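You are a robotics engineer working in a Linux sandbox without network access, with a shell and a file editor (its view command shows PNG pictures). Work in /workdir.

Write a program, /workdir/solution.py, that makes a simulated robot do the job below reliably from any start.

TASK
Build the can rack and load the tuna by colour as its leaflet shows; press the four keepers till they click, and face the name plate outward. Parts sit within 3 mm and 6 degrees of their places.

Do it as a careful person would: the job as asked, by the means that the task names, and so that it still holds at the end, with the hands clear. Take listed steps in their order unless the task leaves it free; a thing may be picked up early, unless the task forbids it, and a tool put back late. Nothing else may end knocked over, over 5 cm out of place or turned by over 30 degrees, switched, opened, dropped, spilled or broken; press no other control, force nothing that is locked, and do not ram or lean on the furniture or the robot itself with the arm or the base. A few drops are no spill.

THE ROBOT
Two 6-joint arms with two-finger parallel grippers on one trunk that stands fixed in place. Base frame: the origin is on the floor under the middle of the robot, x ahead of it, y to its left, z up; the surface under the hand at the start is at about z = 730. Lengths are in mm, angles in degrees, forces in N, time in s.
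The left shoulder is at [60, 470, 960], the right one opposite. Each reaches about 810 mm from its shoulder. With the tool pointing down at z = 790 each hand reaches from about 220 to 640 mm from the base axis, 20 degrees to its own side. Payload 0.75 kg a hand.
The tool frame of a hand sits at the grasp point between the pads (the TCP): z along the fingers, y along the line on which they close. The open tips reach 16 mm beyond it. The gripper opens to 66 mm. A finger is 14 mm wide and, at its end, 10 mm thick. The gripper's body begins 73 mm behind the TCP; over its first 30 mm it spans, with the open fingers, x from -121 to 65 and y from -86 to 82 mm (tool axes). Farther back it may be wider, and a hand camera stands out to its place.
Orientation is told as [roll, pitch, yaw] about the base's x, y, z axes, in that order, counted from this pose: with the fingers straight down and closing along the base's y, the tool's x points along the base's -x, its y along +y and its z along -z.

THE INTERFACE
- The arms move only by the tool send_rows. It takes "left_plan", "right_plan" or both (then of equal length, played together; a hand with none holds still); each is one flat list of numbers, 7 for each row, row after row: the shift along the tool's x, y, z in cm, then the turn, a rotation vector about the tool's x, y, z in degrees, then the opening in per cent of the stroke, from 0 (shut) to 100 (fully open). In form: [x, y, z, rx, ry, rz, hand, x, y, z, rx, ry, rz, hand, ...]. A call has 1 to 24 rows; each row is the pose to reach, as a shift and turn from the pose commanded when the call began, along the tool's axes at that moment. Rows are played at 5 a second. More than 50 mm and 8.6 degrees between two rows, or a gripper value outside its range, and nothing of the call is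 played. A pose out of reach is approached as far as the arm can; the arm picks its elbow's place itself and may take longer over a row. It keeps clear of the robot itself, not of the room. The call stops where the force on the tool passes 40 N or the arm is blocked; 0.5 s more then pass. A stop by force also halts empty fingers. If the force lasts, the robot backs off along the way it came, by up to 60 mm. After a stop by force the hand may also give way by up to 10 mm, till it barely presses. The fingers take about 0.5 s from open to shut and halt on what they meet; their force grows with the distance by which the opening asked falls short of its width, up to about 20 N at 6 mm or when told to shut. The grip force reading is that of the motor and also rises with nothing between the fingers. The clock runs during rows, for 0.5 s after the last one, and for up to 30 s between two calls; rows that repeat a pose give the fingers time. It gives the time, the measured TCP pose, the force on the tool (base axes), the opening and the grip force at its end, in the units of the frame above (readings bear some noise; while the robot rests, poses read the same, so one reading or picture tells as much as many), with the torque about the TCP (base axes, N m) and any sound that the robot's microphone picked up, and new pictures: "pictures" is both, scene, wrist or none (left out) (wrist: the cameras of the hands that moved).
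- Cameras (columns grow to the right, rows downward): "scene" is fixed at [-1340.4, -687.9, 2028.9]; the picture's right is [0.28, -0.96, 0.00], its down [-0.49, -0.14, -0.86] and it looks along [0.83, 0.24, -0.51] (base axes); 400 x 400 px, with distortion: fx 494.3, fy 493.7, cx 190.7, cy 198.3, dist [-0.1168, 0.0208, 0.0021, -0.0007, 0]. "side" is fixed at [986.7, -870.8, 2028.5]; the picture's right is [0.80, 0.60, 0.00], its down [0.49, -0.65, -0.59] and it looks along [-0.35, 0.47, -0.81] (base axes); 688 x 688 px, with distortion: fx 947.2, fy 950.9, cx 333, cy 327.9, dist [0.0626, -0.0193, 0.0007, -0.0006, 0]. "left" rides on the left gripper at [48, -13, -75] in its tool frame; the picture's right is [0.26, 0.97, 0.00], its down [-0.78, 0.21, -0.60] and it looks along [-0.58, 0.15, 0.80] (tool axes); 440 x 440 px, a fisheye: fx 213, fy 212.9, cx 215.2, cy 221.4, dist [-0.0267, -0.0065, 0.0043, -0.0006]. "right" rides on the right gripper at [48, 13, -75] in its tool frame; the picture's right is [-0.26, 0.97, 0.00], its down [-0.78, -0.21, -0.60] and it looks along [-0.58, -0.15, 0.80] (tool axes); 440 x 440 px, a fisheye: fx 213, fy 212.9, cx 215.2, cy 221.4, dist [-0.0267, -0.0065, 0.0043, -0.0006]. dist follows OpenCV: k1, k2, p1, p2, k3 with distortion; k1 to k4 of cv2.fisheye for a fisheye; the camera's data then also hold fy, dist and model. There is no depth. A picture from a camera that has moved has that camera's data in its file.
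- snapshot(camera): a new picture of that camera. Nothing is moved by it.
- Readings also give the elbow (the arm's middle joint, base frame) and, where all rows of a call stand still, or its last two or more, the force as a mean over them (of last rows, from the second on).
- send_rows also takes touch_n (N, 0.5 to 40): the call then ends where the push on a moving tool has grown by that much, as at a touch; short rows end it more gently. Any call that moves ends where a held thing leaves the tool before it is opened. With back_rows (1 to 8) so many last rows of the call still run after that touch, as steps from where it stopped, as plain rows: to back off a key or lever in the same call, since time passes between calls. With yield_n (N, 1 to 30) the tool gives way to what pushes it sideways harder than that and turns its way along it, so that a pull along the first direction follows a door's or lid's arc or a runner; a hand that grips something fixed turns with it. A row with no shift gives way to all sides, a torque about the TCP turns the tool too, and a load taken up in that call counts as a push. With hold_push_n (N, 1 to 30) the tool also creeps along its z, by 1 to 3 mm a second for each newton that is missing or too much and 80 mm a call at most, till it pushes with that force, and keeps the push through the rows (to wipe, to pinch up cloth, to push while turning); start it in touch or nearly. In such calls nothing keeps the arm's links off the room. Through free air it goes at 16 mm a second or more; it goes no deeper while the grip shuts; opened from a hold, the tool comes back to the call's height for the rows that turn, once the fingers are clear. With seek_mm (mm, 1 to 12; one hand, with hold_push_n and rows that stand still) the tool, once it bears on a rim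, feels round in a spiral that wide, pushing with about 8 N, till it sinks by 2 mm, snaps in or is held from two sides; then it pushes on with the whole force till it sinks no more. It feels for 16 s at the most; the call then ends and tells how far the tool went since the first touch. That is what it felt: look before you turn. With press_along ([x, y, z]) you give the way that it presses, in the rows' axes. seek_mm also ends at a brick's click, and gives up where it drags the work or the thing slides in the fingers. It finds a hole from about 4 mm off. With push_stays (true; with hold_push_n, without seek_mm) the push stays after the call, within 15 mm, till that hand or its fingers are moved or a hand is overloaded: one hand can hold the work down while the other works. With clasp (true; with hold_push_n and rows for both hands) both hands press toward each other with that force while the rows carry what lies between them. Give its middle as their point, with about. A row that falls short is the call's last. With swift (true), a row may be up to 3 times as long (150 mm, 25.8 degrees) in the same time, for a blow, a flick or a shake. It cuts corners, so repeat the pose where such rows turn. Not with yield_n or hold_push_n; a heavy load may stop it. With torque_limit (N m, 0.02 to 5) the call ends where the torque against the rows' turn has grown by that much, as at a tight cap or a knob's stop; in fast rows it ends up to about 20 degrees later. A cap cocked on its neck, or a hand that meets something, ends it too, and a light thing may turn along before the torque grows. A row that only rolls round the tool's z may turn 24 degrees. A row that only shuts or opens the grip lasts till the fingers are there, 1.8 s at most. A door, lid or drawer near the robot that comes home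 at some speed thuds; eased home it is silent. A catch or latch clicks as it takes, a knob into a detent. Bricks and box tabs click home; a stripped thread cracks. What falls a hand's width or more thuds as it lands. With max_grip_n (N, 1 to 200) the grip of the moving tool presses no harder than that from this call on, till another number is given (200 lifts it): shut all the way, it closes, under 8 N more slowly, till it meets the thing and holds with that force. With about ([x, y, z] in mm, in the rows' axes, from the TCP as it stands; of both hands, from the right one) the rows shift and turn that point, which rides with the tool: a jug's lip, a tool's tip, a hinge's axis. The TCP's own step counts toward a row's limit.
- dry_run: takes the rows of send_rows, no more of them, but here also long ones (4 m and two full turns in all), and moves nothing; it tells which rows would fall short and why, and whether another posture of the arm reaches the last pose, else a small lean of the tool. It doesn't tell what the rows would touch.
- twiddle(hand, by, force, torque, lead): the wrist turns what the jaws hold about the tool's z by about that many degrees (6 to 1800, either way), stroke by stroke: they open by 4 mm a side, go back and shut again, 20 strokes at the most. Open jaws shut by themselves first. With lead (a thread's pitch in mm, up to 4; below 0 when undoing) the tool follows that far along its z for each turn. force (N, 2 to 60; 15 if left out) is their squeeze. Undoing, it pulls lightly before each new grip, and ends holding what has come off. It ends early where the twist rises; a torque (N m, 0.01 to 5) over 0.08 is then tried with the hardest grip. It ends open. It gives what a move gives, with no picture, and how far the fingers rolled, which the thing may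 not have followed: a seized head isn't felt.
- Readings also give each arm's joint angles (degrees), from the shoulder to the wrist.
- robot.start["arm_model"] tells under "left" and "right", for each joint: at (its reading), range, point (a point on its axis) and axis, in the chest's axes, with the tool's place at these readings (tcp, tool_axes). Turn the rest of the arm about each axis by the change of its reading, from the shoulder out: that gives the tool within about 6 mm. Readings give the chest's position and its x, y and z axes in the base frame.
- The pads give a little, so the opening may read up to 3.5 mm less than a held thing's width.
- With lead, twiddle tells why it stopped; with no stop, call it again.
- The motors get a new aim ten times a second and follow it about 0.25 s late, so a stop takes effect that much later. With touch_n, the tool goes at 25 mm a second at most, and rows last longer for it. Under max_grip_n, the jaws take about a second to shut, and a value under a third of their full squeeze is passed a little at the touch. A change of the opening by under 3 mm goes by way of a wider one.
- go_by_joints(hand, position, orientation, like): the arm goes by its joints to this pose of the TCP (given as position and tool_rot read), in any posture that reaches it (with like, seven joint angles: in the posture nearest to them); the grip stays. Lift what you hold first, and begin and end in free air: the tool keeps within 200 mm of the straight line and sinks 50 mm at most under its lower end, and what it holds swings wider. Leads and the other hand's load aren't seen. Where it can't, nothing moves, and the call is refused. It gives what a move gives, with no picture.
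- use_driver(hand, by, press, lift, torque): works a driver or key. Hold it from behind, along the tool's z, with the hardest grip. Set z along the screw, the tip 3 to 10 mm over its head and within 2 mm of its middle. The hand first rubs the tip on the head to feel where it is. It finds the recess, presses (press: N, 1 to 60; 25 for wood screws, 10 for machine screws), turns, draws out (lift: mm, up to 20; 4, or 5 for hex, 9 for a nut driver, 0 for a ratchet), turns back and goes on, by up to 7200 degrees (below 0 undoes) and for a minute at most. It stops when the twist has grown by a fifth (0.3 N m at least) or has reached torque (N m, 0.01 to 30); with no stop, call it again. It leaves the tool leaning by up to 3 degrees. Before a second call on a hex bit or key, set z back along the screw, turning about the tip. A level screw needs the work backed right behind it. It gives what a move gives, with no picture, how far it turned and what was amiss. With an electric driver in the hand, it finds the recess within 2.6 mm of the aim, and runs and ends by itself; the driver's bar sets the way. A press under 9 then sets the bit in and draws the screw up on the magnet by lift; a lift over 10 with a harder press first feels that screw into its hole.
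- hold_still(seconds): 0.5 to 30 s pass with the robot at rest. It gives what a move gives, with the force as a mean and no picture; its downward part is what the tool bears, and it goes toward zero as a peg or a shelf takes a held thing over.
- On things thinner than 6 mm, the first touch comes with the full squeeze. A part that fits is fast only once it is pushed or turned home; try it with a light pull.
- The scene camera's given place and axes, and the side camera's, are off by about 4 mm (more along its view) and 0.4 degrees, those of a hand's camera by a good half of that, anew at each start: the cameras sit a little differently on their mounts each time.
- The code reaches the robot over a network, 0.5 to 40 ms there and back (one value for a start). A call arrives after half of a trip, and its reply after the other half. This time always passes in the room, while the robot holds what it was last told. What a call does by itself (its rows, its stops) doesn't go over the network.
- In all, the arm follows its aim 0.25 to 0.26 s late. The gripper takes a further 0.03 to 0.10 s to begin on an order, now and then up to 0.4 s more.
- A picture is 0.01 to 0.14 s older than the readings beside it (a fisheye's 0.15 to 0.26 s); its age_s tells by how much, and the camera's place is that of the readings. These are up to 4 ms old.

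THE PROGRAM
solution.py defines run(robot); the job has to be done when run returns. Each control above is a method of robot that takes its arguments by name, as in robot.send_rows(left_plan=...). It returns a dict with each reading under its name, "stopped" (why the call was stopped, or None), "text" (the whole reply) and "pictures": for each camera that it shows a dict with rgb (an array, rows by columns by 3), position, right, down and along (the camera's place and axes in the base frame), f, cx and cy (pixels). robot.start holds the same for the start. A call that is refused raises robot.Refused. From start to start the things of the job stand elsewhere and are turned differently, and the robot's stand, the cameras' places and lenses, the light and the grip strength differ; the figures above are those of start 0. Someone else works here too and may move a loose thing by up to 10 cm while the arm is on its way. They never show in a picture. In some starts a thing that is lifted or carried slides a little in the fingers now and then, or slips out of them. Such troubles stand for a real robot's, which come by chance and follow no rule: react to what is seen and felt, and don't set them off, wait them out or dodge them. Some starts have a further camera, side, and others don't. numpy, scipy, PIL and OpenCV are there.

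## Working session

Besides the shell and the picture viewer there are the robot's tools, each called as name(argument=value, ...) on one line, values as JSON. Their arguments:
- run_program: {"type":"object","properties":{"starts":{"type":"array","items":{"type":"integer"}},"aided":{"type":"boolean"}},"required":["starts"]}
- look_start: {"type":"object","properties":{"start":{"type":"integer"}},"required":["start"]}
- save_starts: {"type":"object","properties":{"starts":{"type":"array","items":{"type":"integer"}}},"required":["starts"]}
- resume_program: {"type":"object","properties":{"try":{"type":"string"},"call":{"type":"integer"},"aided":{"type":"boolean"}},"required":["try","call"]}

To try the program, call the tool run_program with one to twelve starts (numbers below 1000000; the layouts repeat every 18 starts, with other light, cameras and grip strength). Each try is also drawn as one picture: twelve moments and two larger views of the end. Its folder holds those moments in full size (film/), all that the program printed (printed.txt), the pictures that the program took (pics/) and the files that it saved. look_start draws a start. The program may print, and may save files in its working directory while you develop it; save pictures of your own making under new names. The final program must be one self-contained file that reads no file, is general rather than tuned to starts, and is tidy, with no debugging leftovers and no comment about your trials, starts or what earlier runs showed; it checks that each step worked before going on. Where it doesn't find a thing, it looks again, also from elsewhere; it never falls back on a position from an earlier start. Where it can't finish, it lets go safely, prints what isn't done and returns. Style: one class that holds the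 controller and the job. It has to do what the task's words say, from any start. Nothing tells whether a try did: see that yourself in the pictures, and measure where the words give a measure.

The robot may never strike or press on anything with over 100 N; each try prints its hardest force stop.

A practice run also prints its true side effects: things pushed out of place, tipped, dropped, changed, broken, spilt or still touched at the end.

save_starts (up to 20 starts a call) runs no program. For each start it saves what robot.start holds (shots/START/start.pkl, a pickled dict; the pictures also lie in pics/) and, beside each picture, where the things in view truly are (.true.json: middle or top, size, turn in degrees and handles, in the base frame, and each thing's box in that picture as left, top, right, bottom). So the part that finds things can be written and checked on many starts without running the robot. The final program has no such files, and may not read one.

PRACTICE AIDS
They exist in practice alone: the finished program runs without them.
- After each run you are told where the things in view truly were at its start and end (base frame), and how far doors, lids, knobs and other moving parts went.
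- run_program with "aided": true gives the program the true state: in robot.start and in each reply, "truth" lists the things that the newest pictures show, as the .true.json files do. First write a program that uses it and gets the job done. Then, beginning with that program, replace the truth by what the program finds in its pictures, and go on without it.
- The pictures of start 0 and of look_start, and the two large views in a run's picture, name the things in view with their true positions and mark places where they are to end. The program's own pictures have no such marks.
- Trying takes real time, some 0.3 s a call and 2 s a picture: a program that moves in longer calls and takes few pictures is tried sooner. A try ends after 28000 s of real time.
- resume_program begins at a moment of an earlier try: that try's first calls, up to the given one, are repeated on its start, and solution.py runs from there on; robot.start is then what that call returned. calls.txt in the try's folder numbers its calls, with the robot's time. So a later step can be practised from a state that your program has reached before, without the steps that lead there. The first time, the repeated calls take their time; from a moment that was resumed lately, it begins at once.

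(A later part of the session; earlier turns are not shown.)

View /workdir/v/m0.png

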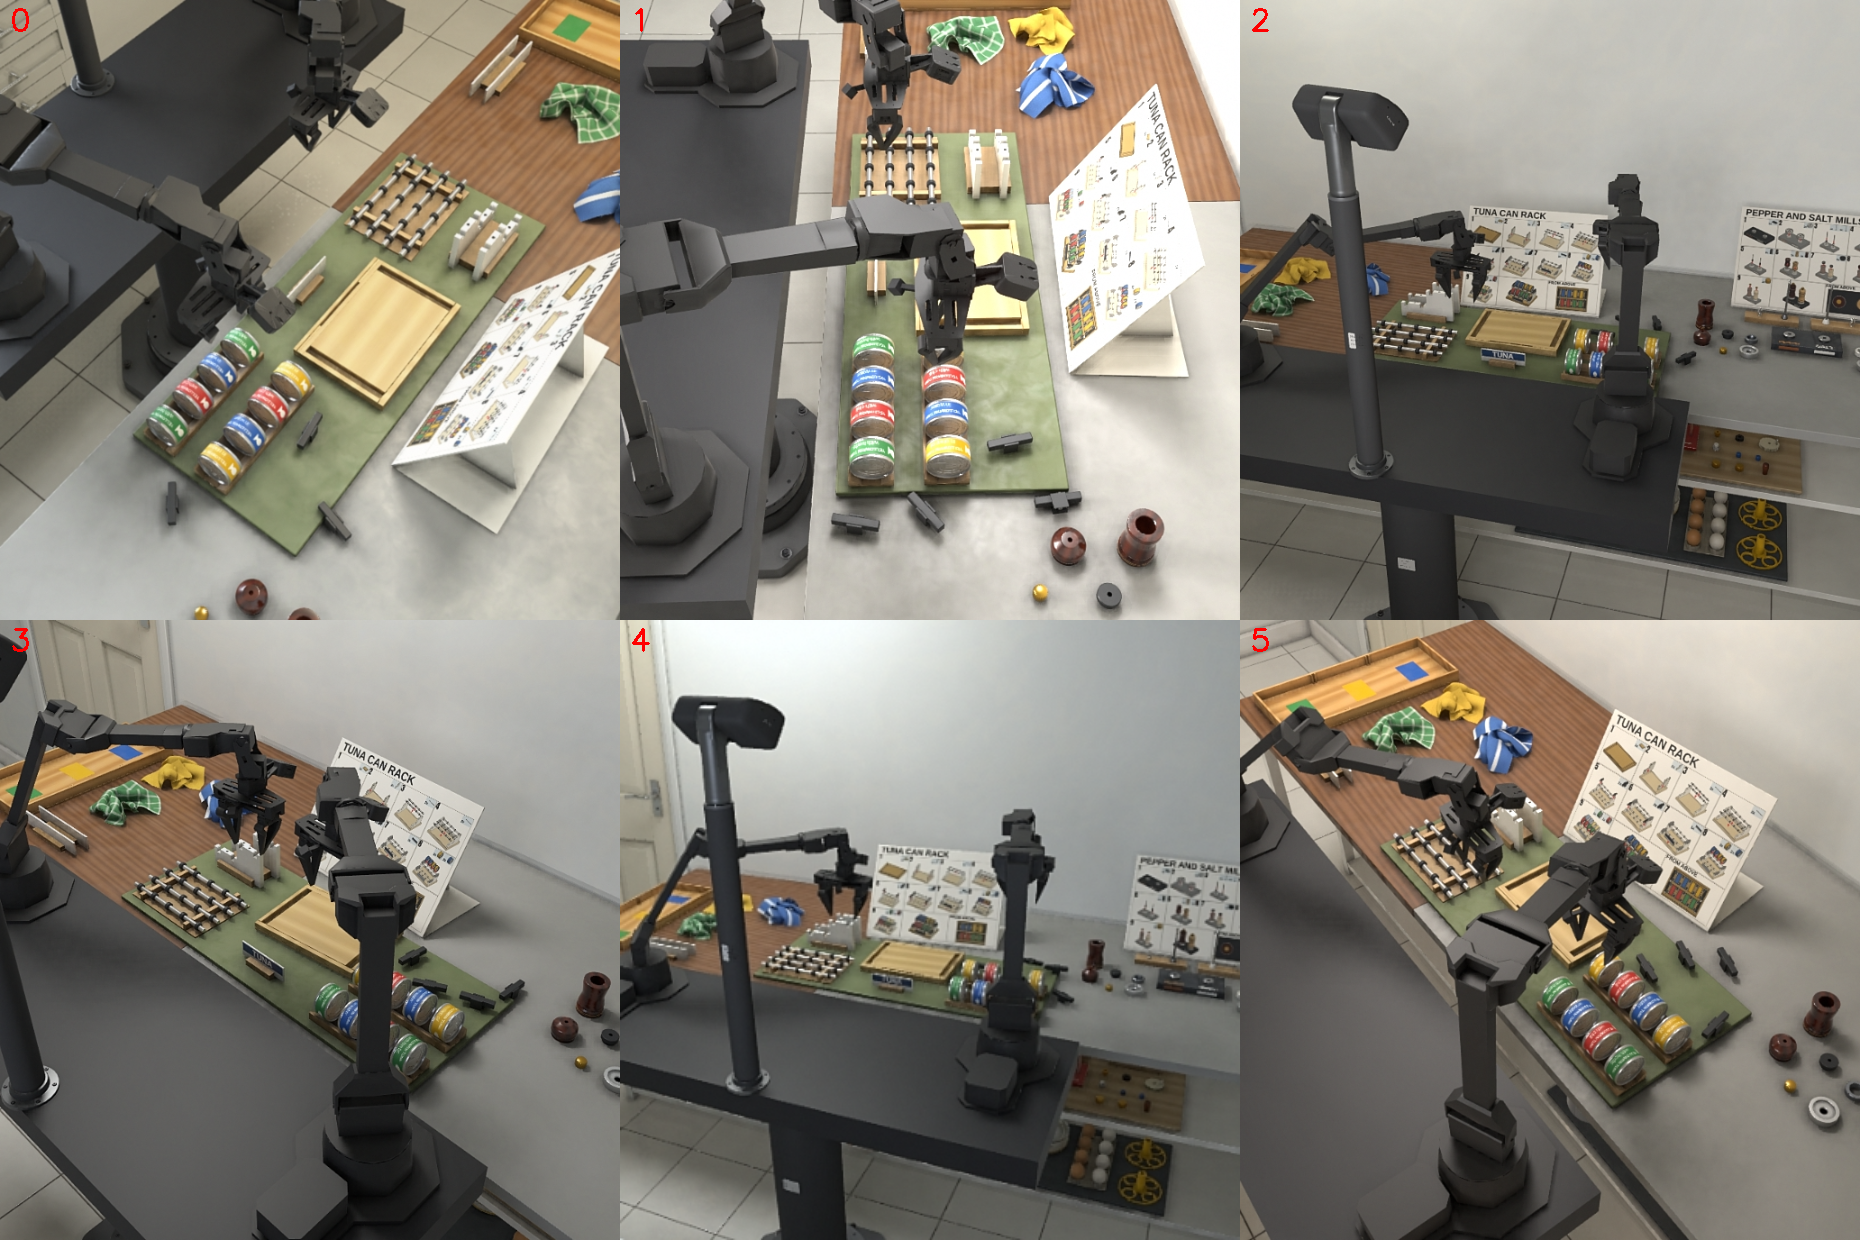

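View /workdir/v/m1.png

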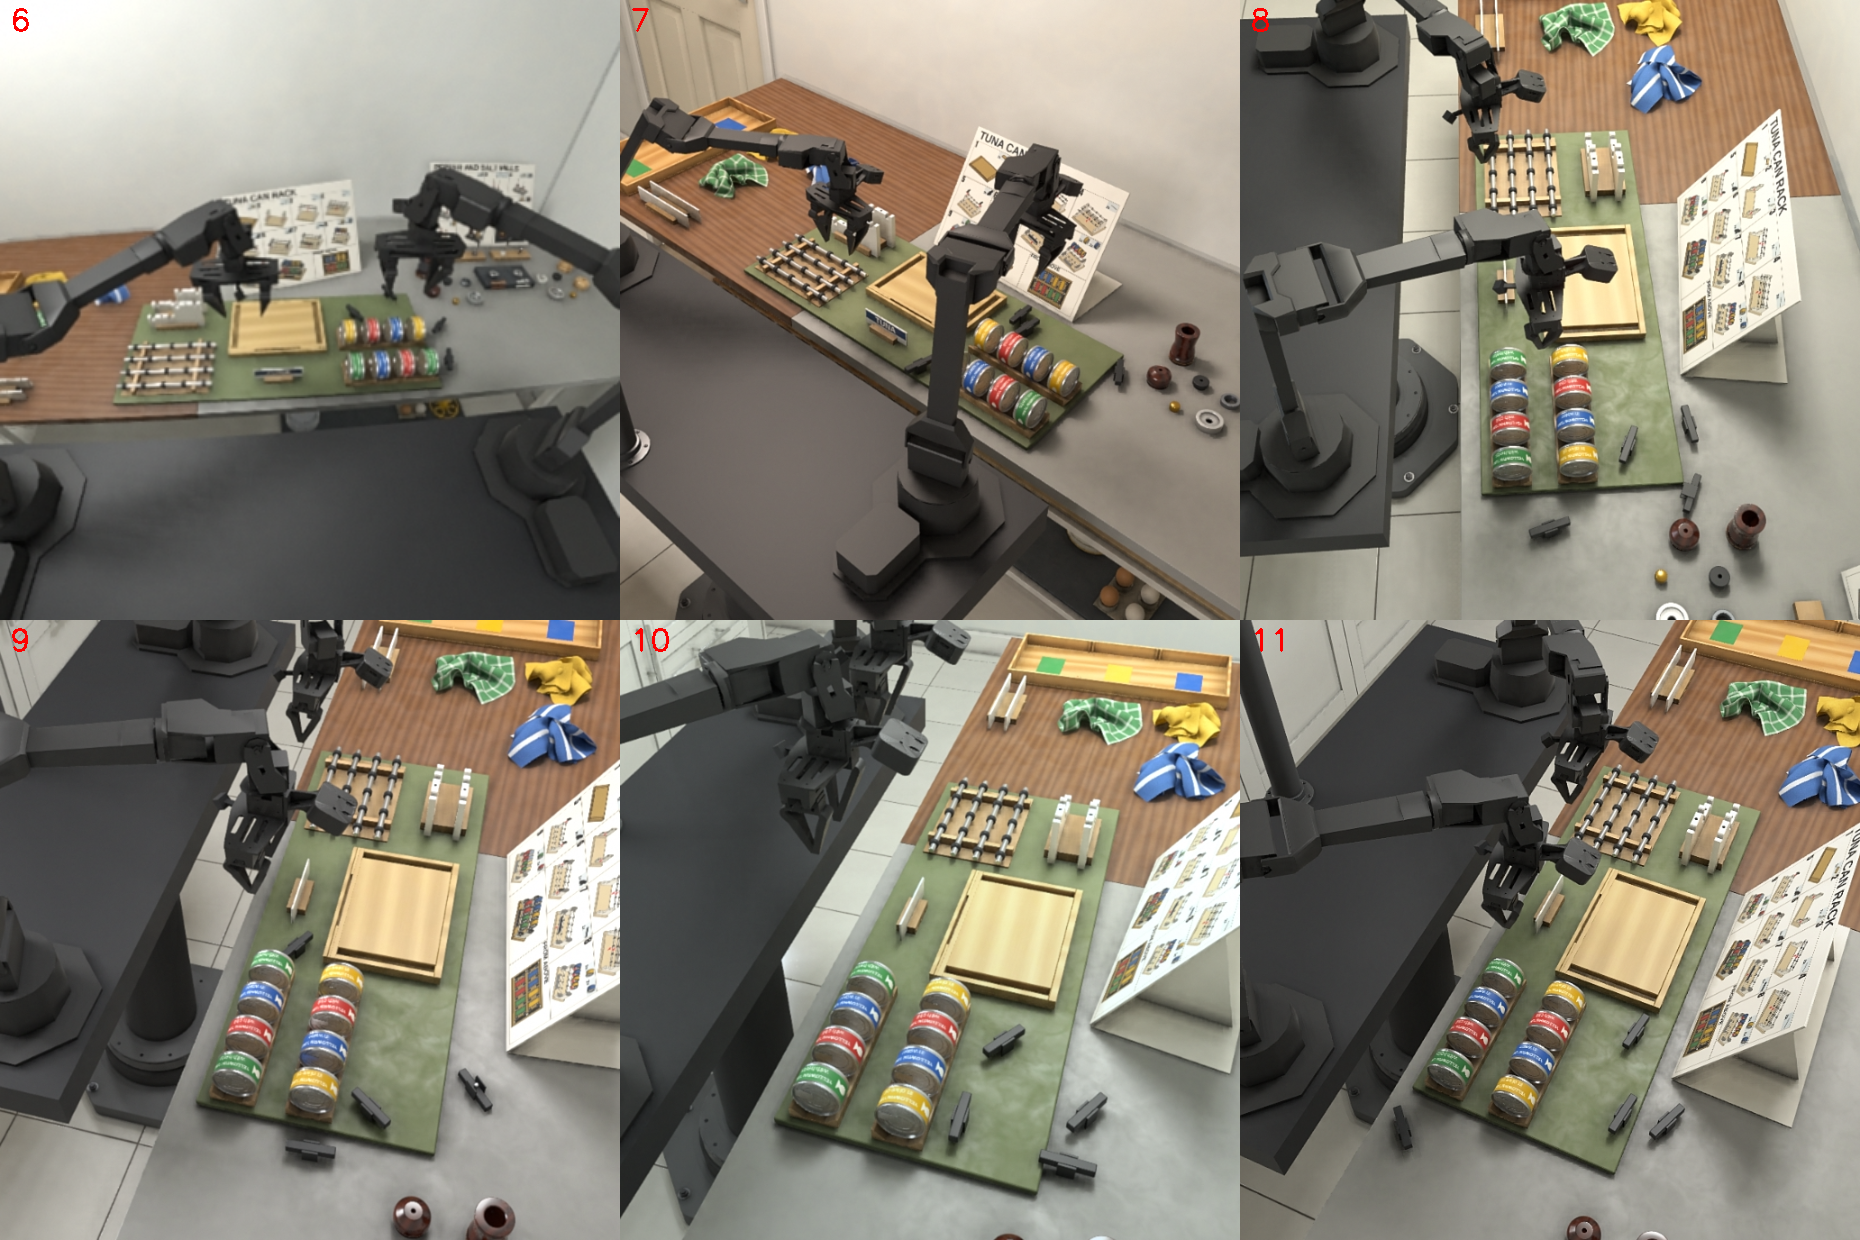

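View /workdir/v/m2.png

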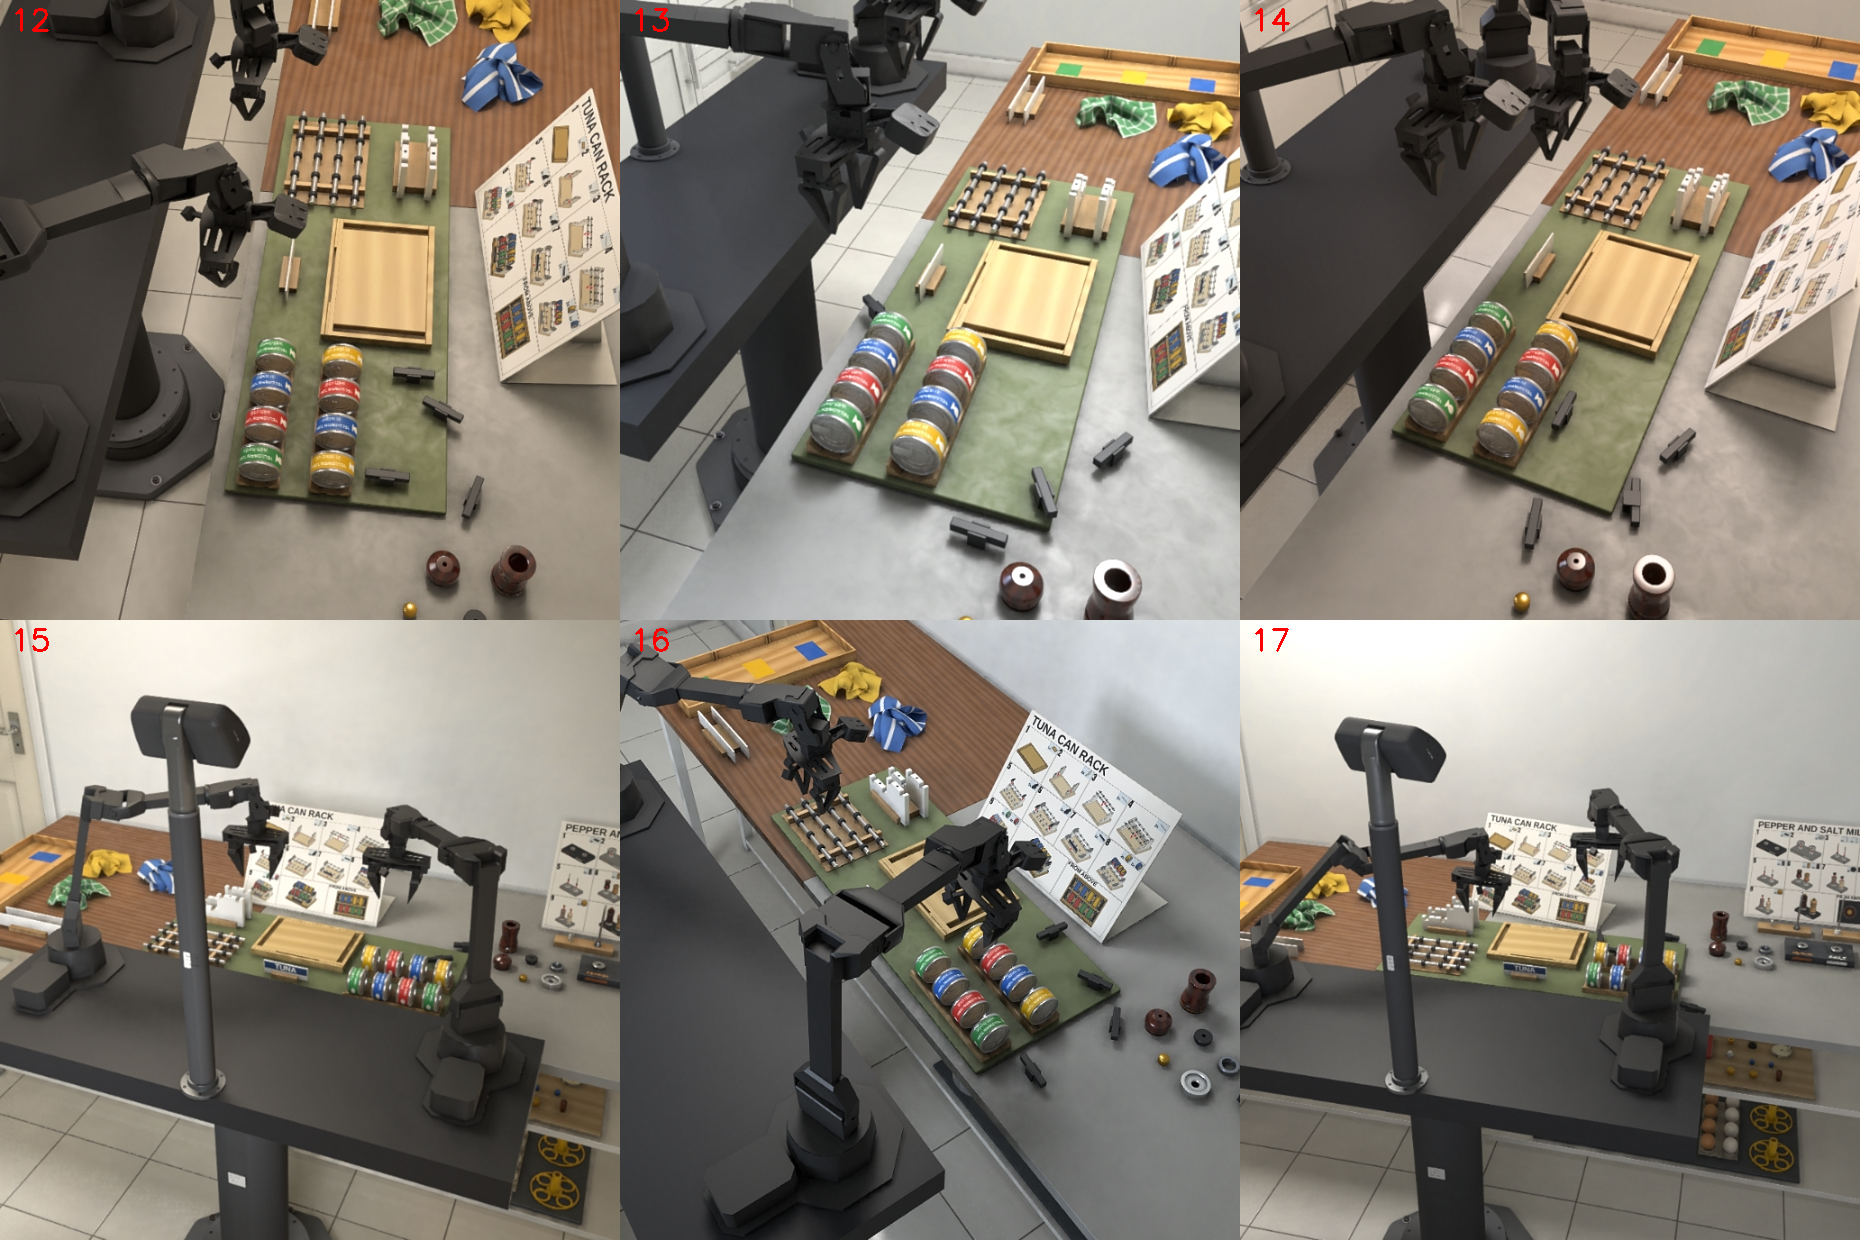

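```bash
cd /workdir; mkdir -p dev; cat > dev/cam.py <<'EOF'
import numpy as np, cv2, json
class Cam:
    def __init__(s,d):
        s.p=np.array(d['position'],float); R=np.array([d['right'],d['down'],d['along']],float).T
        u,_,vt=np.linalg.svd(R); s.R=u@vt
        s.f=d['f']; s.fy=d.get('fy',d['f']); s.cx=d['cx']; s.cy=d['cy']; s.dist=np.array(d.get('dist',[0]*5),float); s.fish=d.get('model')=='fisheye'
        s.K=np.array([[s.f,0,s.cx],[0,s.fy,s.cy],[0,0,1.]])
    def proj(s,P):
        P=np.asarray(P,float); q=(P.reshape(-1,3)-s.p)@s.R
        if s.fish:
            r=np.hypot(q[:,0],q[:,1])+1e-9; t=np.arctan2(r,q[:,2]); k=s.dist
            td=t*(1+k[0]*t**2+k[1]*t**4+k[2]*t**6+k[3]*t**8)
            uv=np.c_[s.f*td*q[:,0]/r+s.cx,s.fy*td*q[:,1]/r+s.cy]
        else:
            uv=cv2.projectPoints(q.reshape(-1,1,3),np.zeros(3),np.zeros(3),s.K,s.dist)[0].reshape(-1,2)
        return uv.reshape(P.shape[:-1]+(2,))
    def ray(s,uv):
        uv=np.asarray(uv,float).reshape(-1,2)
        if s.fish:
            x=(uv[:,0]-s.cx)/s.f; y=(uv[:,1]-s.cy)/s.fy; td=np.hypot(x,y)+1e-9; t=td.copy(); k=s.dist
            for _ in range(10): t=td/(1+k[0]*t**2+k[1]*t**4+k[2]*t**6+k[3]*t**8)
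            d=np.c_[np.sin(t)*x/td,np.sin(t)*y/td,np.cos(t)]
        else:
            n=cv2.undistortPoints(uv.reshape(-1,1,2),s.K,s.dist).reshape(-1,2); d=np.c_[n,np.ones(len(n))]; d/=np.linalg.norm(d,axis=1)[:,None]
        return d@s.R.T
    def onz(s,uv,z):
        d=s.ray(uv); return s.p+d*((z-s.p[2])/d[:,2])[:,None]
def load(path):
    return cv2.imread(path+'.png'),Cam(json.load(open(path+'.json')))
def ortho(im,c,x0,x1,y0,y1,z,res=1.0):
    X,Y=np.meshgrid(np.arange(x1,x0,-res),np.arange(y1,y0,-res),indexing='ij')
    uv=c.proj(np.stack([X,Y,np.full_like(X,z,dtype=float)],-1)).astype(np.float32)
    return cv2.remap(im,uv[...,0],uv[...,1],cv2.INTER_CUBIC)
def tri(obs):
    A=np.zeros((3,3));b=np.zeros(3)
    for c,uv in obs:
        d=c.ray(uv)[0];M=np.eye(3)-np.outer(d,d);A+=M;b+=M@c.p
    return np.linalg.solve(A,b)
EOF
python3 -c "
import sys;sys.path.insert(0,'dev')
from cam import *
k=688/620
i1,c1=load('shots/1/pics/000_side'); i5,c5=load('shots/5/pics/000_side');i8,c8=load('shots/8/pics/000_side')
c1.p+=[50,-50,0]; c8.p+=[0,50,0]
print('bottom right',c1.onz([(1069-620)*k,375*k],732),c5.onz([(1710-1240)*k,(932-620)*k],732))
print('bottom left',c1.onz([(1049-620)*k,203*k],732),c5.onz([(1563-1240)*k,(835-620)*k],732))
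print('top right',tri([(c1,[(1203-620)*k,265*k]),(c5,[(1777-1240)*k,(797-620)*k])]))
print('top left',tri([(c1,[(1158-620)*k,85*k]),(c5,[(1616-1240)*k,(709-620)*k])]))
i0,c0=load('shots/0/pics/000_side')
print('mat',c0.onz([[130+45/2.5,150+828/2.5],[130+495/2.5,150+1160/2.5],[130+1187/2.5,150+250/2.5],[130+790/2.5,150+48/2.5]],742))
"

```

```text
bottom right [[ 680.59919645 -258.67988385  732.        ]] [[ 738.73181742 -258.04802466  732.        ]]
bottom left [[696.84791761 145.94723547 732.        ]] [[675.93669558 157.88646531 732.        ]]
top right [ 814.07339536 -290.24688008 1046.9219217 ]
top left [882.87431984 238.54939044 936.94884852]
mat [[ 375.98584409 -517.24327349  742.        ]
 [ 711.9216317  -515.49582873  742.        ]
 [ 712.03761677  299.29917679  742.        ]
 [ 377.65266022  300.20314997  742.        ]]
```

```bash
cd /workdir; cat > dev/base.py <<'EOF'
import numpy as np, cv2, pickle
from scipy.spatial.transform import Rotation as Rot
DOWN=np.diag([-1.,1,-1])
def rpy(r,p,y): return Rot.from_euler('xyz',[r,p,y],degrees=True).as_matrix()@DOWN
def to_rpy(R): return Rot.from_matrix(R@DOWN).as_euler('xyz',degrees=True)
class Arm:
    def __init__(s,robot,side):
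        s.robot=robot; s.side=side; s.log=[]; s.take(robot.start)
        s.cp=s.p.copy(); s.cR=s.R.copy(); s.grip=100
    def take(s,r):
        s.r=r; s.p=np.array(r[s.side+'_position']); s.R=rpy(*r[s.side+'_tool_rot']); s.w=r[s.side+'_width']; s.F=np.array(r[s.side+'_wrist_force']); s.q=np.array(r[s.side+'_joint angles'])
    def go(s,p=None,R=None,grip=None,step=40,rstep=8,hold=0,**kw):
        p=s.cp if p is None else np.array(p,float); R=s.cR if R is None else R
        if grip is not None: s.grip=grip
        while True:
            d=s.cR.T@(p-s.cp); rv=Rot.from_matrix(s.cR.T@R).as_rotvec(degrees=True)
            n=max(1,int(np.ceil(max(np.linalg.norm(d)/step,np.linalg.norm(rv)/rstep))))
            m=min(n,24-hold); rows=[]
            for i in list(range(1,m+1))+[m]*hold: rows+= list(d*i/n/10)+list(rv*i/n)+[s.grip]
            r=s.robot.send_rows(**{s.side+'_plan':[float(x) for x in rows]},**kw)
            s.cp=s.cp+s.cR@d*m/n; s.cR=s.cR@Rot.from_rotvec(rv*m/n,degrees=True).as_matrix()
            s.take(r)
            if r['stopped'] or m==n: break
        print(s.side,'t',r['time'],'cmd',s.cp.round(1),to_rpy(s.cR).round(1),'err',(s.p-s.cp).round(1),Rot.from_matrix(s.R@s.cR.T).as_rotvec(degrees=True).round(1),'F',s.F,'w',s.w,r['stopped'] or '')
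        return r
    def snap(s):
        r=s.robot.snapshot(camera=s.side); return r
EOF
cat dev/base.py > solution.py; cat >> solution.py <<'EOF'
def run(robot):
    L=Arm(robot,'left'); A=Arm(robot,'right')
    r=L.go([330,300,1000]); print(r['text'])
    for p,o in [([520,-150,1000],(0,-45,0)),([600,-170,960],(0,-55,5)),([640,-170,900],(0,-50,5)),([620,-170,830],(0,-45,5)),([620,-60,830],(0,-45,10)),([640,-60,900],(0,-50,10)),([650,-60,950],(0,-55,10)),([520,-150,1000],(0,-20,0)),([400,-350,1000],(0,0,0))]:
        r=A.go(p,rpy(*o),hold=2); r=A.snap()
    print(r['text'],list(r))
    for p,o in [([520,80,1000],(0,-45,0)),([600,80,960],(0,-55,-5)),([640,80,900],(0,-50,-5)),([620,80,830],(0,-45,-5)),([620,10,830],(0,-45,-10)),([640,10,900],(0,-50,-10)),([650,10,950],(0,-55,-10)),([520,80,1000],(0,-20,0))]:
        r=L.go(p,rpy(*o),hold=2); L.snap()
EOF
```

```text
(no output)
```

run_program(starts=[5])

```text
start 5: the program ran to its end; ended at 30 s after 35 calls; force stops 0; side effects: none; picture: runs/002_start5/film.png
truly, at the start (base frame, mm): bamboo plinth middle [536.0, -55.0, 752.0], turned -90.0 degrees; stepped side middle [564.0, 227.0, 789.0], turned 180.0 degrees; stepped side middle [616.0, 227.0, 789.0], turned 180.0 degrees; collared rod middle [358.0, 227.0, 759.0], turned -90.0 degrees; collared rod middle [398.0, 227.0, 759.0], turned -90.0 degrees; collared rod middle [438.0, 227.0, 759.0], turned -90.0 degrees; collared rod middle [478.0, 227.0, 759.0], turned -90.0 degrees; small tuna can middle [374.0, -368.0, 778.0], turned 180.0 degrees; small tuna can middle [484.0, -306.0, 778.0], turned 180.0 degrees; small tuna can middle [374.0, -244.0, 778.0], turned 180.0 degrees; small tuna can middle [374.0, -430.0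, 778.0], turned 180.0 degrees; small tuna can middle [484.0, -368.0, 778.0], turned 180.0 degrees; small tuna can middle [374.0, -306.0, 778.0], turned 180.0 degrees; small tuna can middle [484.0, -244.0, 778.0], turned 180.0 degrees; small tuna can middle [484.0, -430.0, 778.0], turned 180.0 degrees; name plate middle [375.0, -55.0, 764.0], turned -90.0 degrees
truly, at the end (base frame, mm): bamboo plinth middle [536.0, -55.0, 752.0], turned -90.0 degrees; stepped side middle [564.0, 227.0, 789.0], turned 180.0 degrees; stepped side middle [616.0, 227.0, 789.0], turned 180.0 degrees; collared rod middle [358.0, 227.0, 759.0], turned -90.0 degrees; collared rod middle [398.0, 227.0, 759.0], turned -90.0 degrees; collared rod middle [438.0, 227.0, 759.0], turned -90.0 degrees; collared rod middle [478.0, 227.0, 759.0], turned -90.0 degrees; small tuna can middle [374.0, -368.0, 778.0], turned 180.0 degrees; small tuna can middle [484.0, -306.0, 778.0], turned 180.0 degrees; small tuna can middle [374.0, -244.0, 778.0], turned 180.0 degrees; small tuna can middle [374.0, -430.0, 778.0], turned 180.0 degrees; small tuna can middle [484.0, -368.0, 778.0], turned 180.0 degrees; small tuna can middle [374.0, -306.0, 778.0], turned 180.0 degrees; small tuna can middle [484.0, -244.0, 778.0], turned 180.0 degrees; small tuna can middle [484.0, -430.0, 778.0], turned 180.0 degrees; name plate middle [375.0, -55.0, 764.0], turned -90.0 degrees
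w: [86.5, 450.2, 1264.5]
right_position: [381.2, -319.8, 986.7]
right_tool_rot: [-0.7, 1.1, 0.2]
right_wrist_force: [-1.4, -0.1, -0.2]
right_ft_torque: [0.01, -0.05, 0.03]
right_width: 66.1
right_grip_force: 0.1
right_joint angles: [25.2, 1.6, 0.0, 102.2, -0.1, 77.5, 25.0]
right_elbow: [118.9, -441.4, 1260.4]
left joints allow a turn about the tool's z of: [200.0, -140.0]
chest position: [-0.1, -0.2, 959.9]
chest axes: [[1.0, 0.0, 0.0], [0.0, 1.0, 0.0], [0.0, 0.0, 1.0]]
right t 4.4 cmd [ 520. -150. 1000.] [ -0. -45.  -0.] err [-1.3 -5.5 -2.3] [-0.4  0.5 -0.1] F [-3.6 -4.8 -0.9] w 66.1 
right t 6.0 cmd [ 600. -170.  960.] [ -0. -55.   5.] err [-3.  -0.7 -2.1] [-0.6  0.5 -0. ] F [-5.4 -4.3  0.4] w 66.1 
right t 7.3 cmd [ 640. -170.  900.] [ -0. -50.   5.] err [-3.5 -1.2 -1. ] [-0.2  0.6 -0.1] F [-6.9 -3.8  0.9] w 66.1 
right t 8.7 cmd [ 620. -170.  830.] [  0. -45.   5.] err [ 3.2 -3.1  6.4] [-0.1 -0.4 -0.3] F [1.2 0.3 1.5] w 66.1 
right t 10.3 cmd [620. -60. 830.] [ -0. -45.  10.] err [-2.9 -0.  -2.5] [-0.3  0.3 -0.2] F [-7.6 -8.1  2.1] w 66.1 
right t 11.7 cmd [640. -60. 900.] [ -0. -50.  10.] err [ -7.    2.1 -23.6] [-1.6  1.9  0.2] F [-0.3  0.4 -3.7] w 66.1 
right t 13.1 cmd [650. -60. 950.] [  0. -55.  10.] err [ -4.5   2.8 -25.1] [-1.4  2.1  0.1] F [-0.8  0.2 -2.2] w 66.1 
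right t 15.1 cmd [ 520. -150. 1000.] [ -0. -20.  -0.] err [ -1.1   3.7 -11.6] [-0.6  0.8  0.2] F [7.2 7.  0.7] w 66.1 
right t 17.3 cmd [ 400. -350. 1000.] [ 0.  0. -0.] err [ 1.   1.7 -0.7] [-0.1  0.2  0.1] F [5.8 1.9 1.1] w 66.1 
taken ['stopped', 'text', 'taken', 'pictures']
left t 19.9 cmd [ 520.   80. 1000.] [  0. -45.  -0.] err [-2.   2.3 -0.2] [-0.3  0.4  0.1] F [-5.3  6.6 -1.7] w 66.0 
left t 21.4 cmd [600.  80. 960.] [  0. -55.  -5.] err [-3.9  2.  -0.6] [0.1 0.6 0. ] F [-6.7  5.   0.5] w 66.0 
left t 22.8 cmd [640.  80. 900.] [  0. -50.  -5.] err [-2.   3.3  0.3] [-0.5  0.4  0.4] F [-9.8  7.5  0. ] w 66.0 
left t 24.2 cmd [620.  80. 830.] [  0. -45.  -5.] err [1.8 1.2 7.8] [-0.9 -0.1  0.1] F [ 1.4 -1.4  2.1] w 66.0 
left t 25.2 cmd [620.  10. 830.] [ -0. -45. -10.] err [-0.4  6.6  2.9] [-0.3  0.2  0.5] F [-6.3  5.7  1.2] w 66.0 
left t 26.2 cmd [640.  10. 900.] [  0. -50. -10.] err [-10.4   6.7 -39.7] [0.2 2.9 0.4] F [ 2.6 -2.7 -2.8] w 66.0 
left t 27.5 cmd [650.  10. 950.] [  0. -55. -10.] err [-10.1   7.2 -38.7] [ 0.4  2.9 -0.1] F [ 3.6 -4.6 -2.2] w 66.0 
left t 29.5 cmd [ 520.   80. 1000.] [ -0. -20.   0.] err [ -9.9   8.5 -36.8] [0.9 3.1 0.2] F [ 0.5  0.5 -4.5] w 66.0
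```

```bash
cd /workdir; ls runs/002_start5 runs/002_start5/pics runs/002_start5/film | tr '\n' ' '; head -c 1500 runs/002_start5/calls.txt; head -22 runs/002_start5/printed.txt; cat > dev/mont.py <<'EOF'
import sys,cv2,numpy as np
def mont(ims,cols,out,scale=1,labels=None):
    o=[]
    for i,im in enumerate(ims):
        if isinstance(im,str):
            lab=im.split('/')[-1][:-4]; im=cv2.imread(im)
        else: lab=labels[i] if labels else str(i)
        im=cv2.resize(im,None,fx=scale,fy=scale,interpolation=cv2.INTER_CUBIC) if scale!=1 else im.copy()
        cv2.putText(im,lab,(3,14),0,0.5,(0,255,255),1); o.append(im)
    h=max(i.shape[0] for i in o); w=max(i.shape[1] for i in o)
    o=[cv2.copyMakeBorder(i,0,h-i.shape[0],0,w-i.shape[1],0) for i in o]
    while len(o)%cols: o.append(np.zeros_like(o[0]))
    cv2.imwrite(out,np.vstack([np.hstack(o[i:i+cols]) for i in range(0,len(o),cols)]))
if __name__=='__main__': mont(sys.argv[3:],int(sys.argv[1]),'/workdir/v/a.png',float(sys.argv[2]))
EOF
python3 dev/mont.py 4 1 $(ls runs/002_start5/pics/*.png | grep -v 000_ | head -16)
```

```text
runs/002_start5: calls.txt film film.png pics printed.txt solution.py  runs/002_start5/film: 00_0s.png 01_6s.png 02_6s.png 03_12s.png 04_12s.png 05_17s.png 06_17s.png 07_23s.png 08_23s.png 09_30s.png 10_30s.png 11_30s.png  runs/002_start5/pics: 000_left.json 000_left.png 000_right.json 000_right.png 000_scene.json 000_scene.png 000_side.json 000_side.png 003_right.json 003_right.png 006_right.json 006_right.png 008_right.json 008_right.png 010_right.json 010_right.png 012_right.json 012_right.png 015_right.json 015_right.png 017_right.json 017_right.png 019_right.json 019_right.png 022_right.json 022_right.png 024_left.json 024_left.png 026_left.json 026_left.png 029_left.json 029_left.png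 031_left.json 031_left.png 033_left.json 033_left.png 035_left.json 035_left.png 037_left.json 037_left.png 040_left.json 040_left.png 1 2.2 s send_rows
2 4.4 s send_rows
3 4.4 s snapshot
4 6.0 s send_rows
5 6.0 s snapshot
6 7.3 s send_rows
7 7.4 s snapshot
8 8.7 s send_rows
9 8.8 s snapshot
10 10.3 s send_rows
11 10.3 s snapshot
12 11.7 s send_rows
13 11.8 s snapshot
14 13.1 s send_rows
15 13.1 s snapshot
16 15.1 s send_rows
17 15.1 s snapshot
18 17.3 s send_rows
19 17.3 s snapshot
20 19.9 s send_rows
21 19.9 s snapshot
22 21.4 s send_rows
23 21.5 s snapshot
24 22.8 s send_rows
25 22.9 s snapshot
26 24.2 s send_rows
27 24.2 s snapshot
28 25.2 s send_rows
29 25.2 s snapshot
30 26.2 s send_rows
31 26.2 s snapshot
32 27.5 s send_rows
33 27.6 s snapshot
34 29.5 s send_rows
35 29.6 s snapshot
left t 2.2 cmd [ 330.  300. 1000.] [ 1.3  0.9 -0.3] err [ 0.5 -2.1  1.8] [-0.9  0.1  0.2] F [ 4.  -3.1  1.1] w 66.0 
time: 2.2
left_position: [330.5, 297.9, 1001.8]
left_tool_rot: [0.4, 1.0, -0.1]
left_wrist_force: [4.0, -3.1, 1.1]
left_ft_torque: [-0.07, -0.05, 0.09]
left_width: 66.0
left_grip_force: 0.1
left_joint angles: [32.4, -5.4, 0.0, 107.5, 0.2, 79.0, 32.1]
left_elbow: [86.5, 450.2, 1264.5]
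right_position: [381.2, -319.8, 986.7]
right_tool_rot: [-0.7, 1.1, 0.2]
right_wrist_force: [-1.4, -0.1, -0.2]
right_ft_torque: [0.01, -0.05, 0.03]
right_width: 66.1
right_grip_force: 0.1
right_joint angles: [25.2, 1.6, 0.0, 102.2, -0.1, 77.5, 25.0]
right_elbow: [118.9, -441.4, 1260.4]
left joints allow a turn about the tool's z of: [200.0, -140.0]
chest position: [-0.1, -0.2, 959.9]
chest axes: [[1.0, 0.0, 0.0], [0.0, 1.0, 0.0], [0.0, 0.0, 1.0]]
right t 4.4 cmd [ 520. -150. 1000.] [ -0. -45.  -0.] err [-1.3 -5.5 -2.3] [-0.4  0.5 -0.1] F [-3.6 -4.8 -0.9] w 66.1 
```

View /workdir/v/a.png

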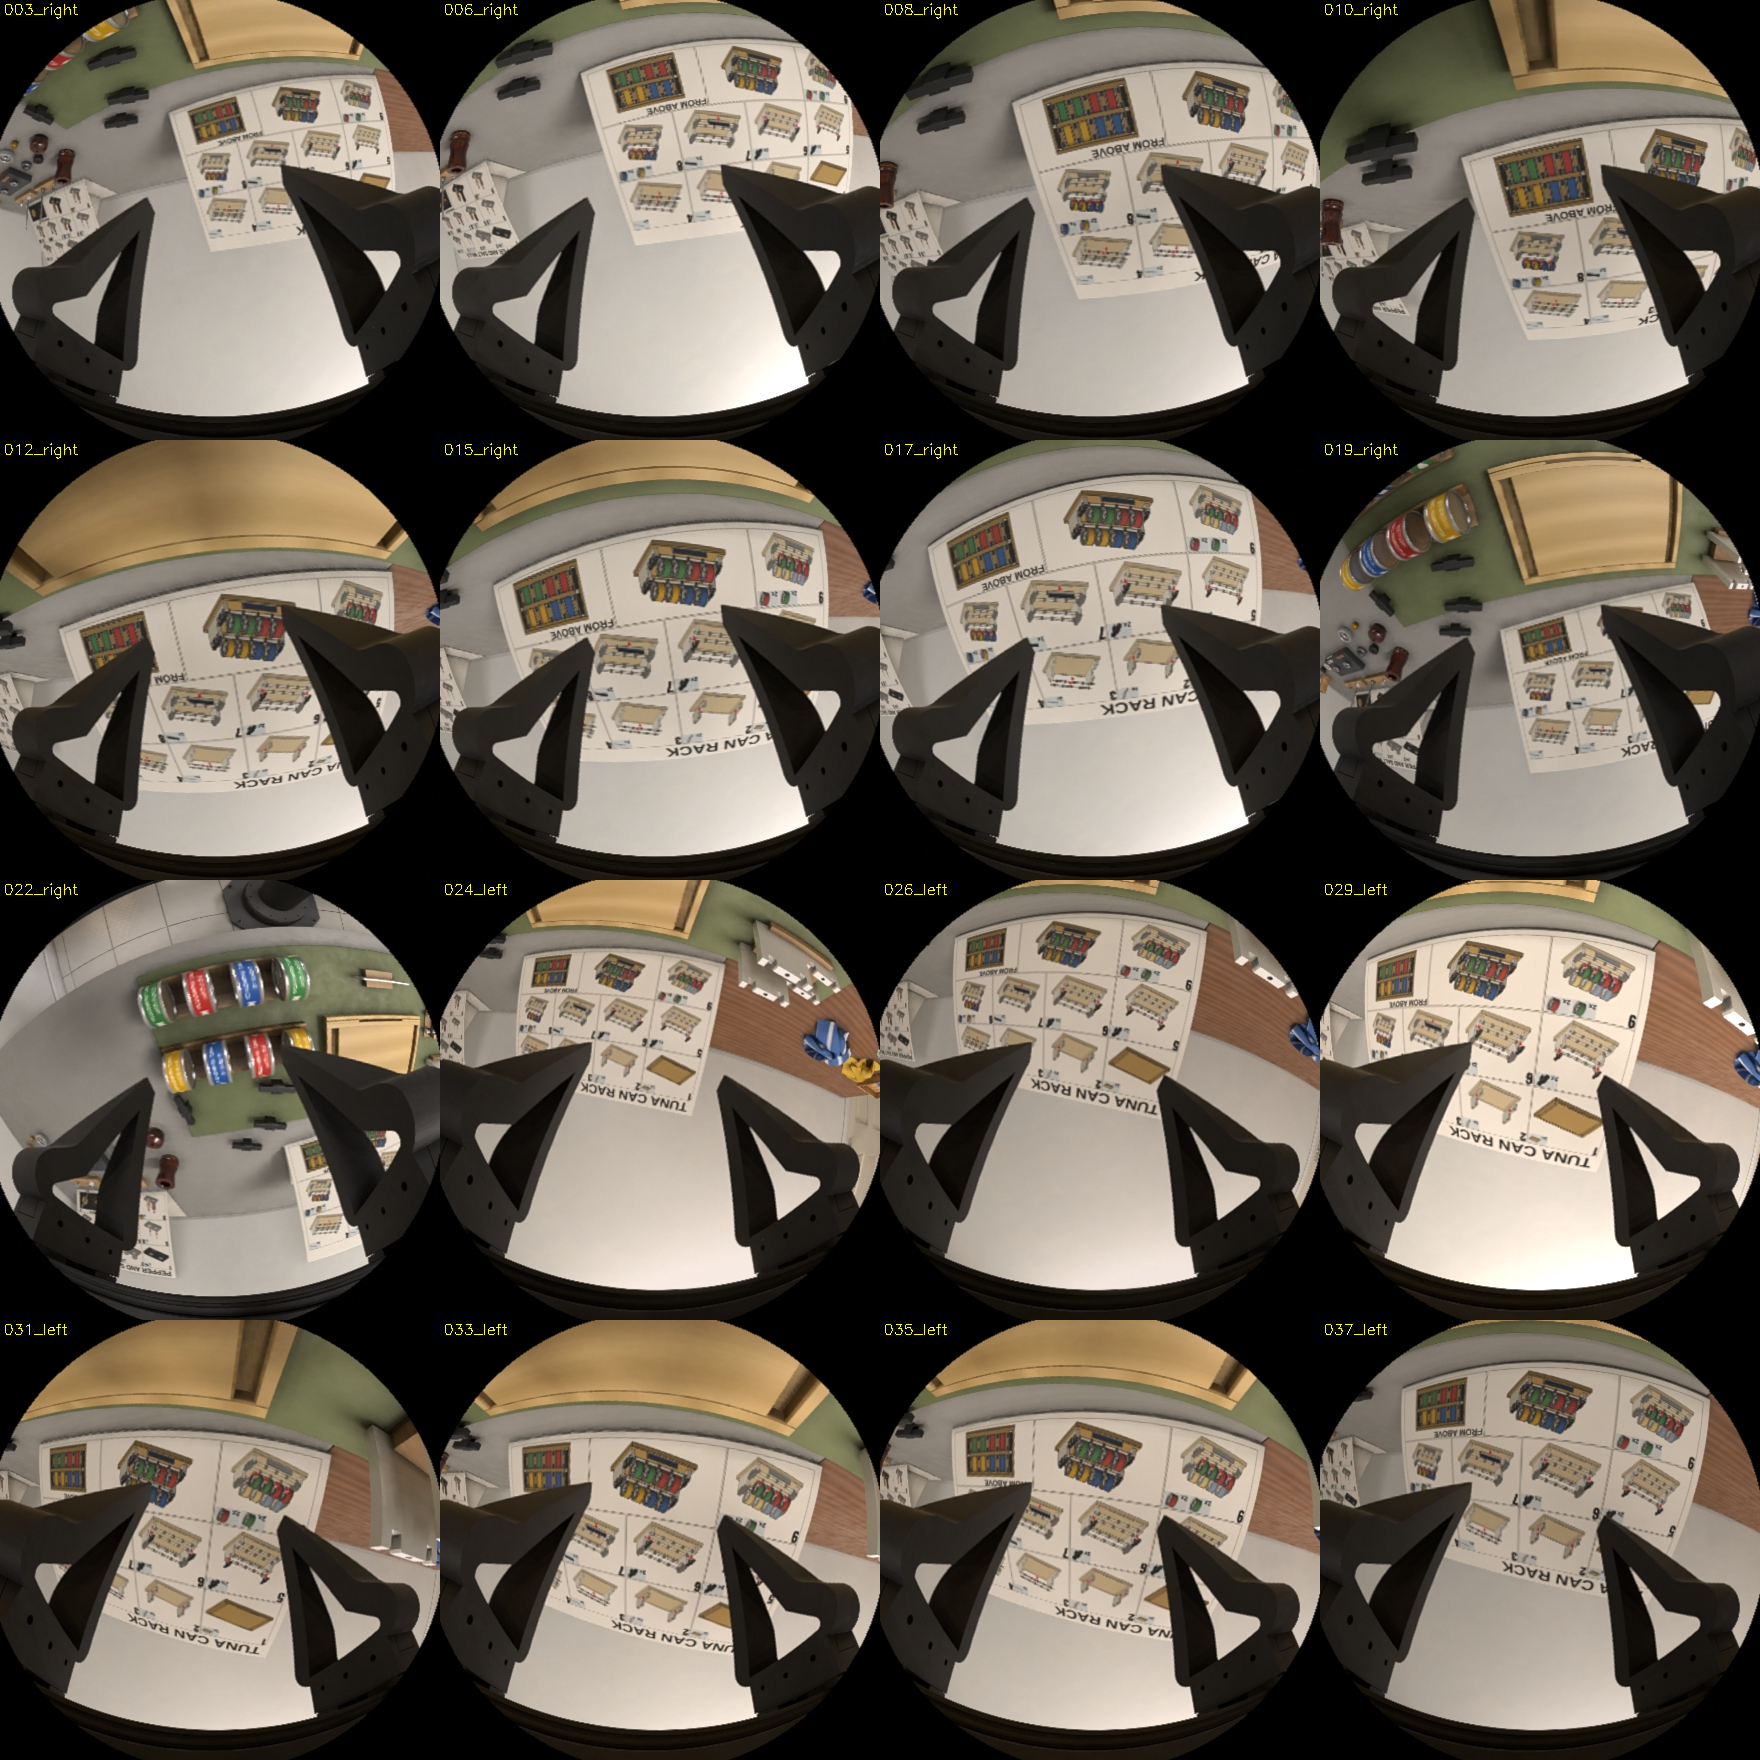

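```bash
cd /workdir; python3 -c "
import sys;sys.path.insert(0,'dev')
from cam import *
P='runs/002_start5/pics/'
def o(n,x,y):
    return (load(P+n)[1],[x%440,y%440])
print('BR',tri([o('003_right',169,110),o('006_right',582,73),o('008_right',1013,101),o('010_right',1462,157),o('012_right',60,628),o('015_right',494,586),o('017_right',928,546)]))
print('TR',tri([o('003_right',210,251),o('006_right',635,245),o('008_right',1079,299),o('010_right',1528,340),o('019_right',1529,773)]))
print('BL',tri([o('024_left',725,961),o('026_left',1207,930),o('029_left',1656,948),o('031_left',329,1464),o('033_left',822,1467),o('035_left',1266,1442),o('037_left',1709,1395)]))
print('TL',tri([o('024_left',694,1116),o('029_left',1597,1172),o('031_left',266,1658)]))
"

```

```text
BR [ 731.65017049 -244.93379229  738.22924099]
TR [ 884.4713206  -242.54888503 1002.75662214]
BL [670.23398764 174.33862913 725.28294869]
TL [820.50528094 205.82152235 967.46405688]
```

```bash
cd /workdir; cat dev/base.py > solution.py; cat >> solution.py <<'EOF'
def run(robot):
    L=Arm(robot,'left'); A=Arm(robot,'right')
    r=L.go([330,300,1000])
    n=np.array([-.866,0,.5]); u=np.array([.5,0,.866]); R=rpy(0,-60,0)
    for H,ys,b in [(A,[-180,-80],[728,0,738]),(L,[130,30],[672,0,727])]:
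        H.go([560,ys[0],1050],R)
        for y in ys:
            H.go(np.array(b)+[0,y,0]+u*300+n*60)
            for h in [240,150,70]:
                H.go(np.array(b)+[0,y,0]+u*(h+25)+n*40,hold=2); H.snap()
        H.go([560,ys[0],1050]); H.go([400,300*np.sign(ys[0]),1000],rpy(0,0,0))
EOF
```

```text
(no output)
```

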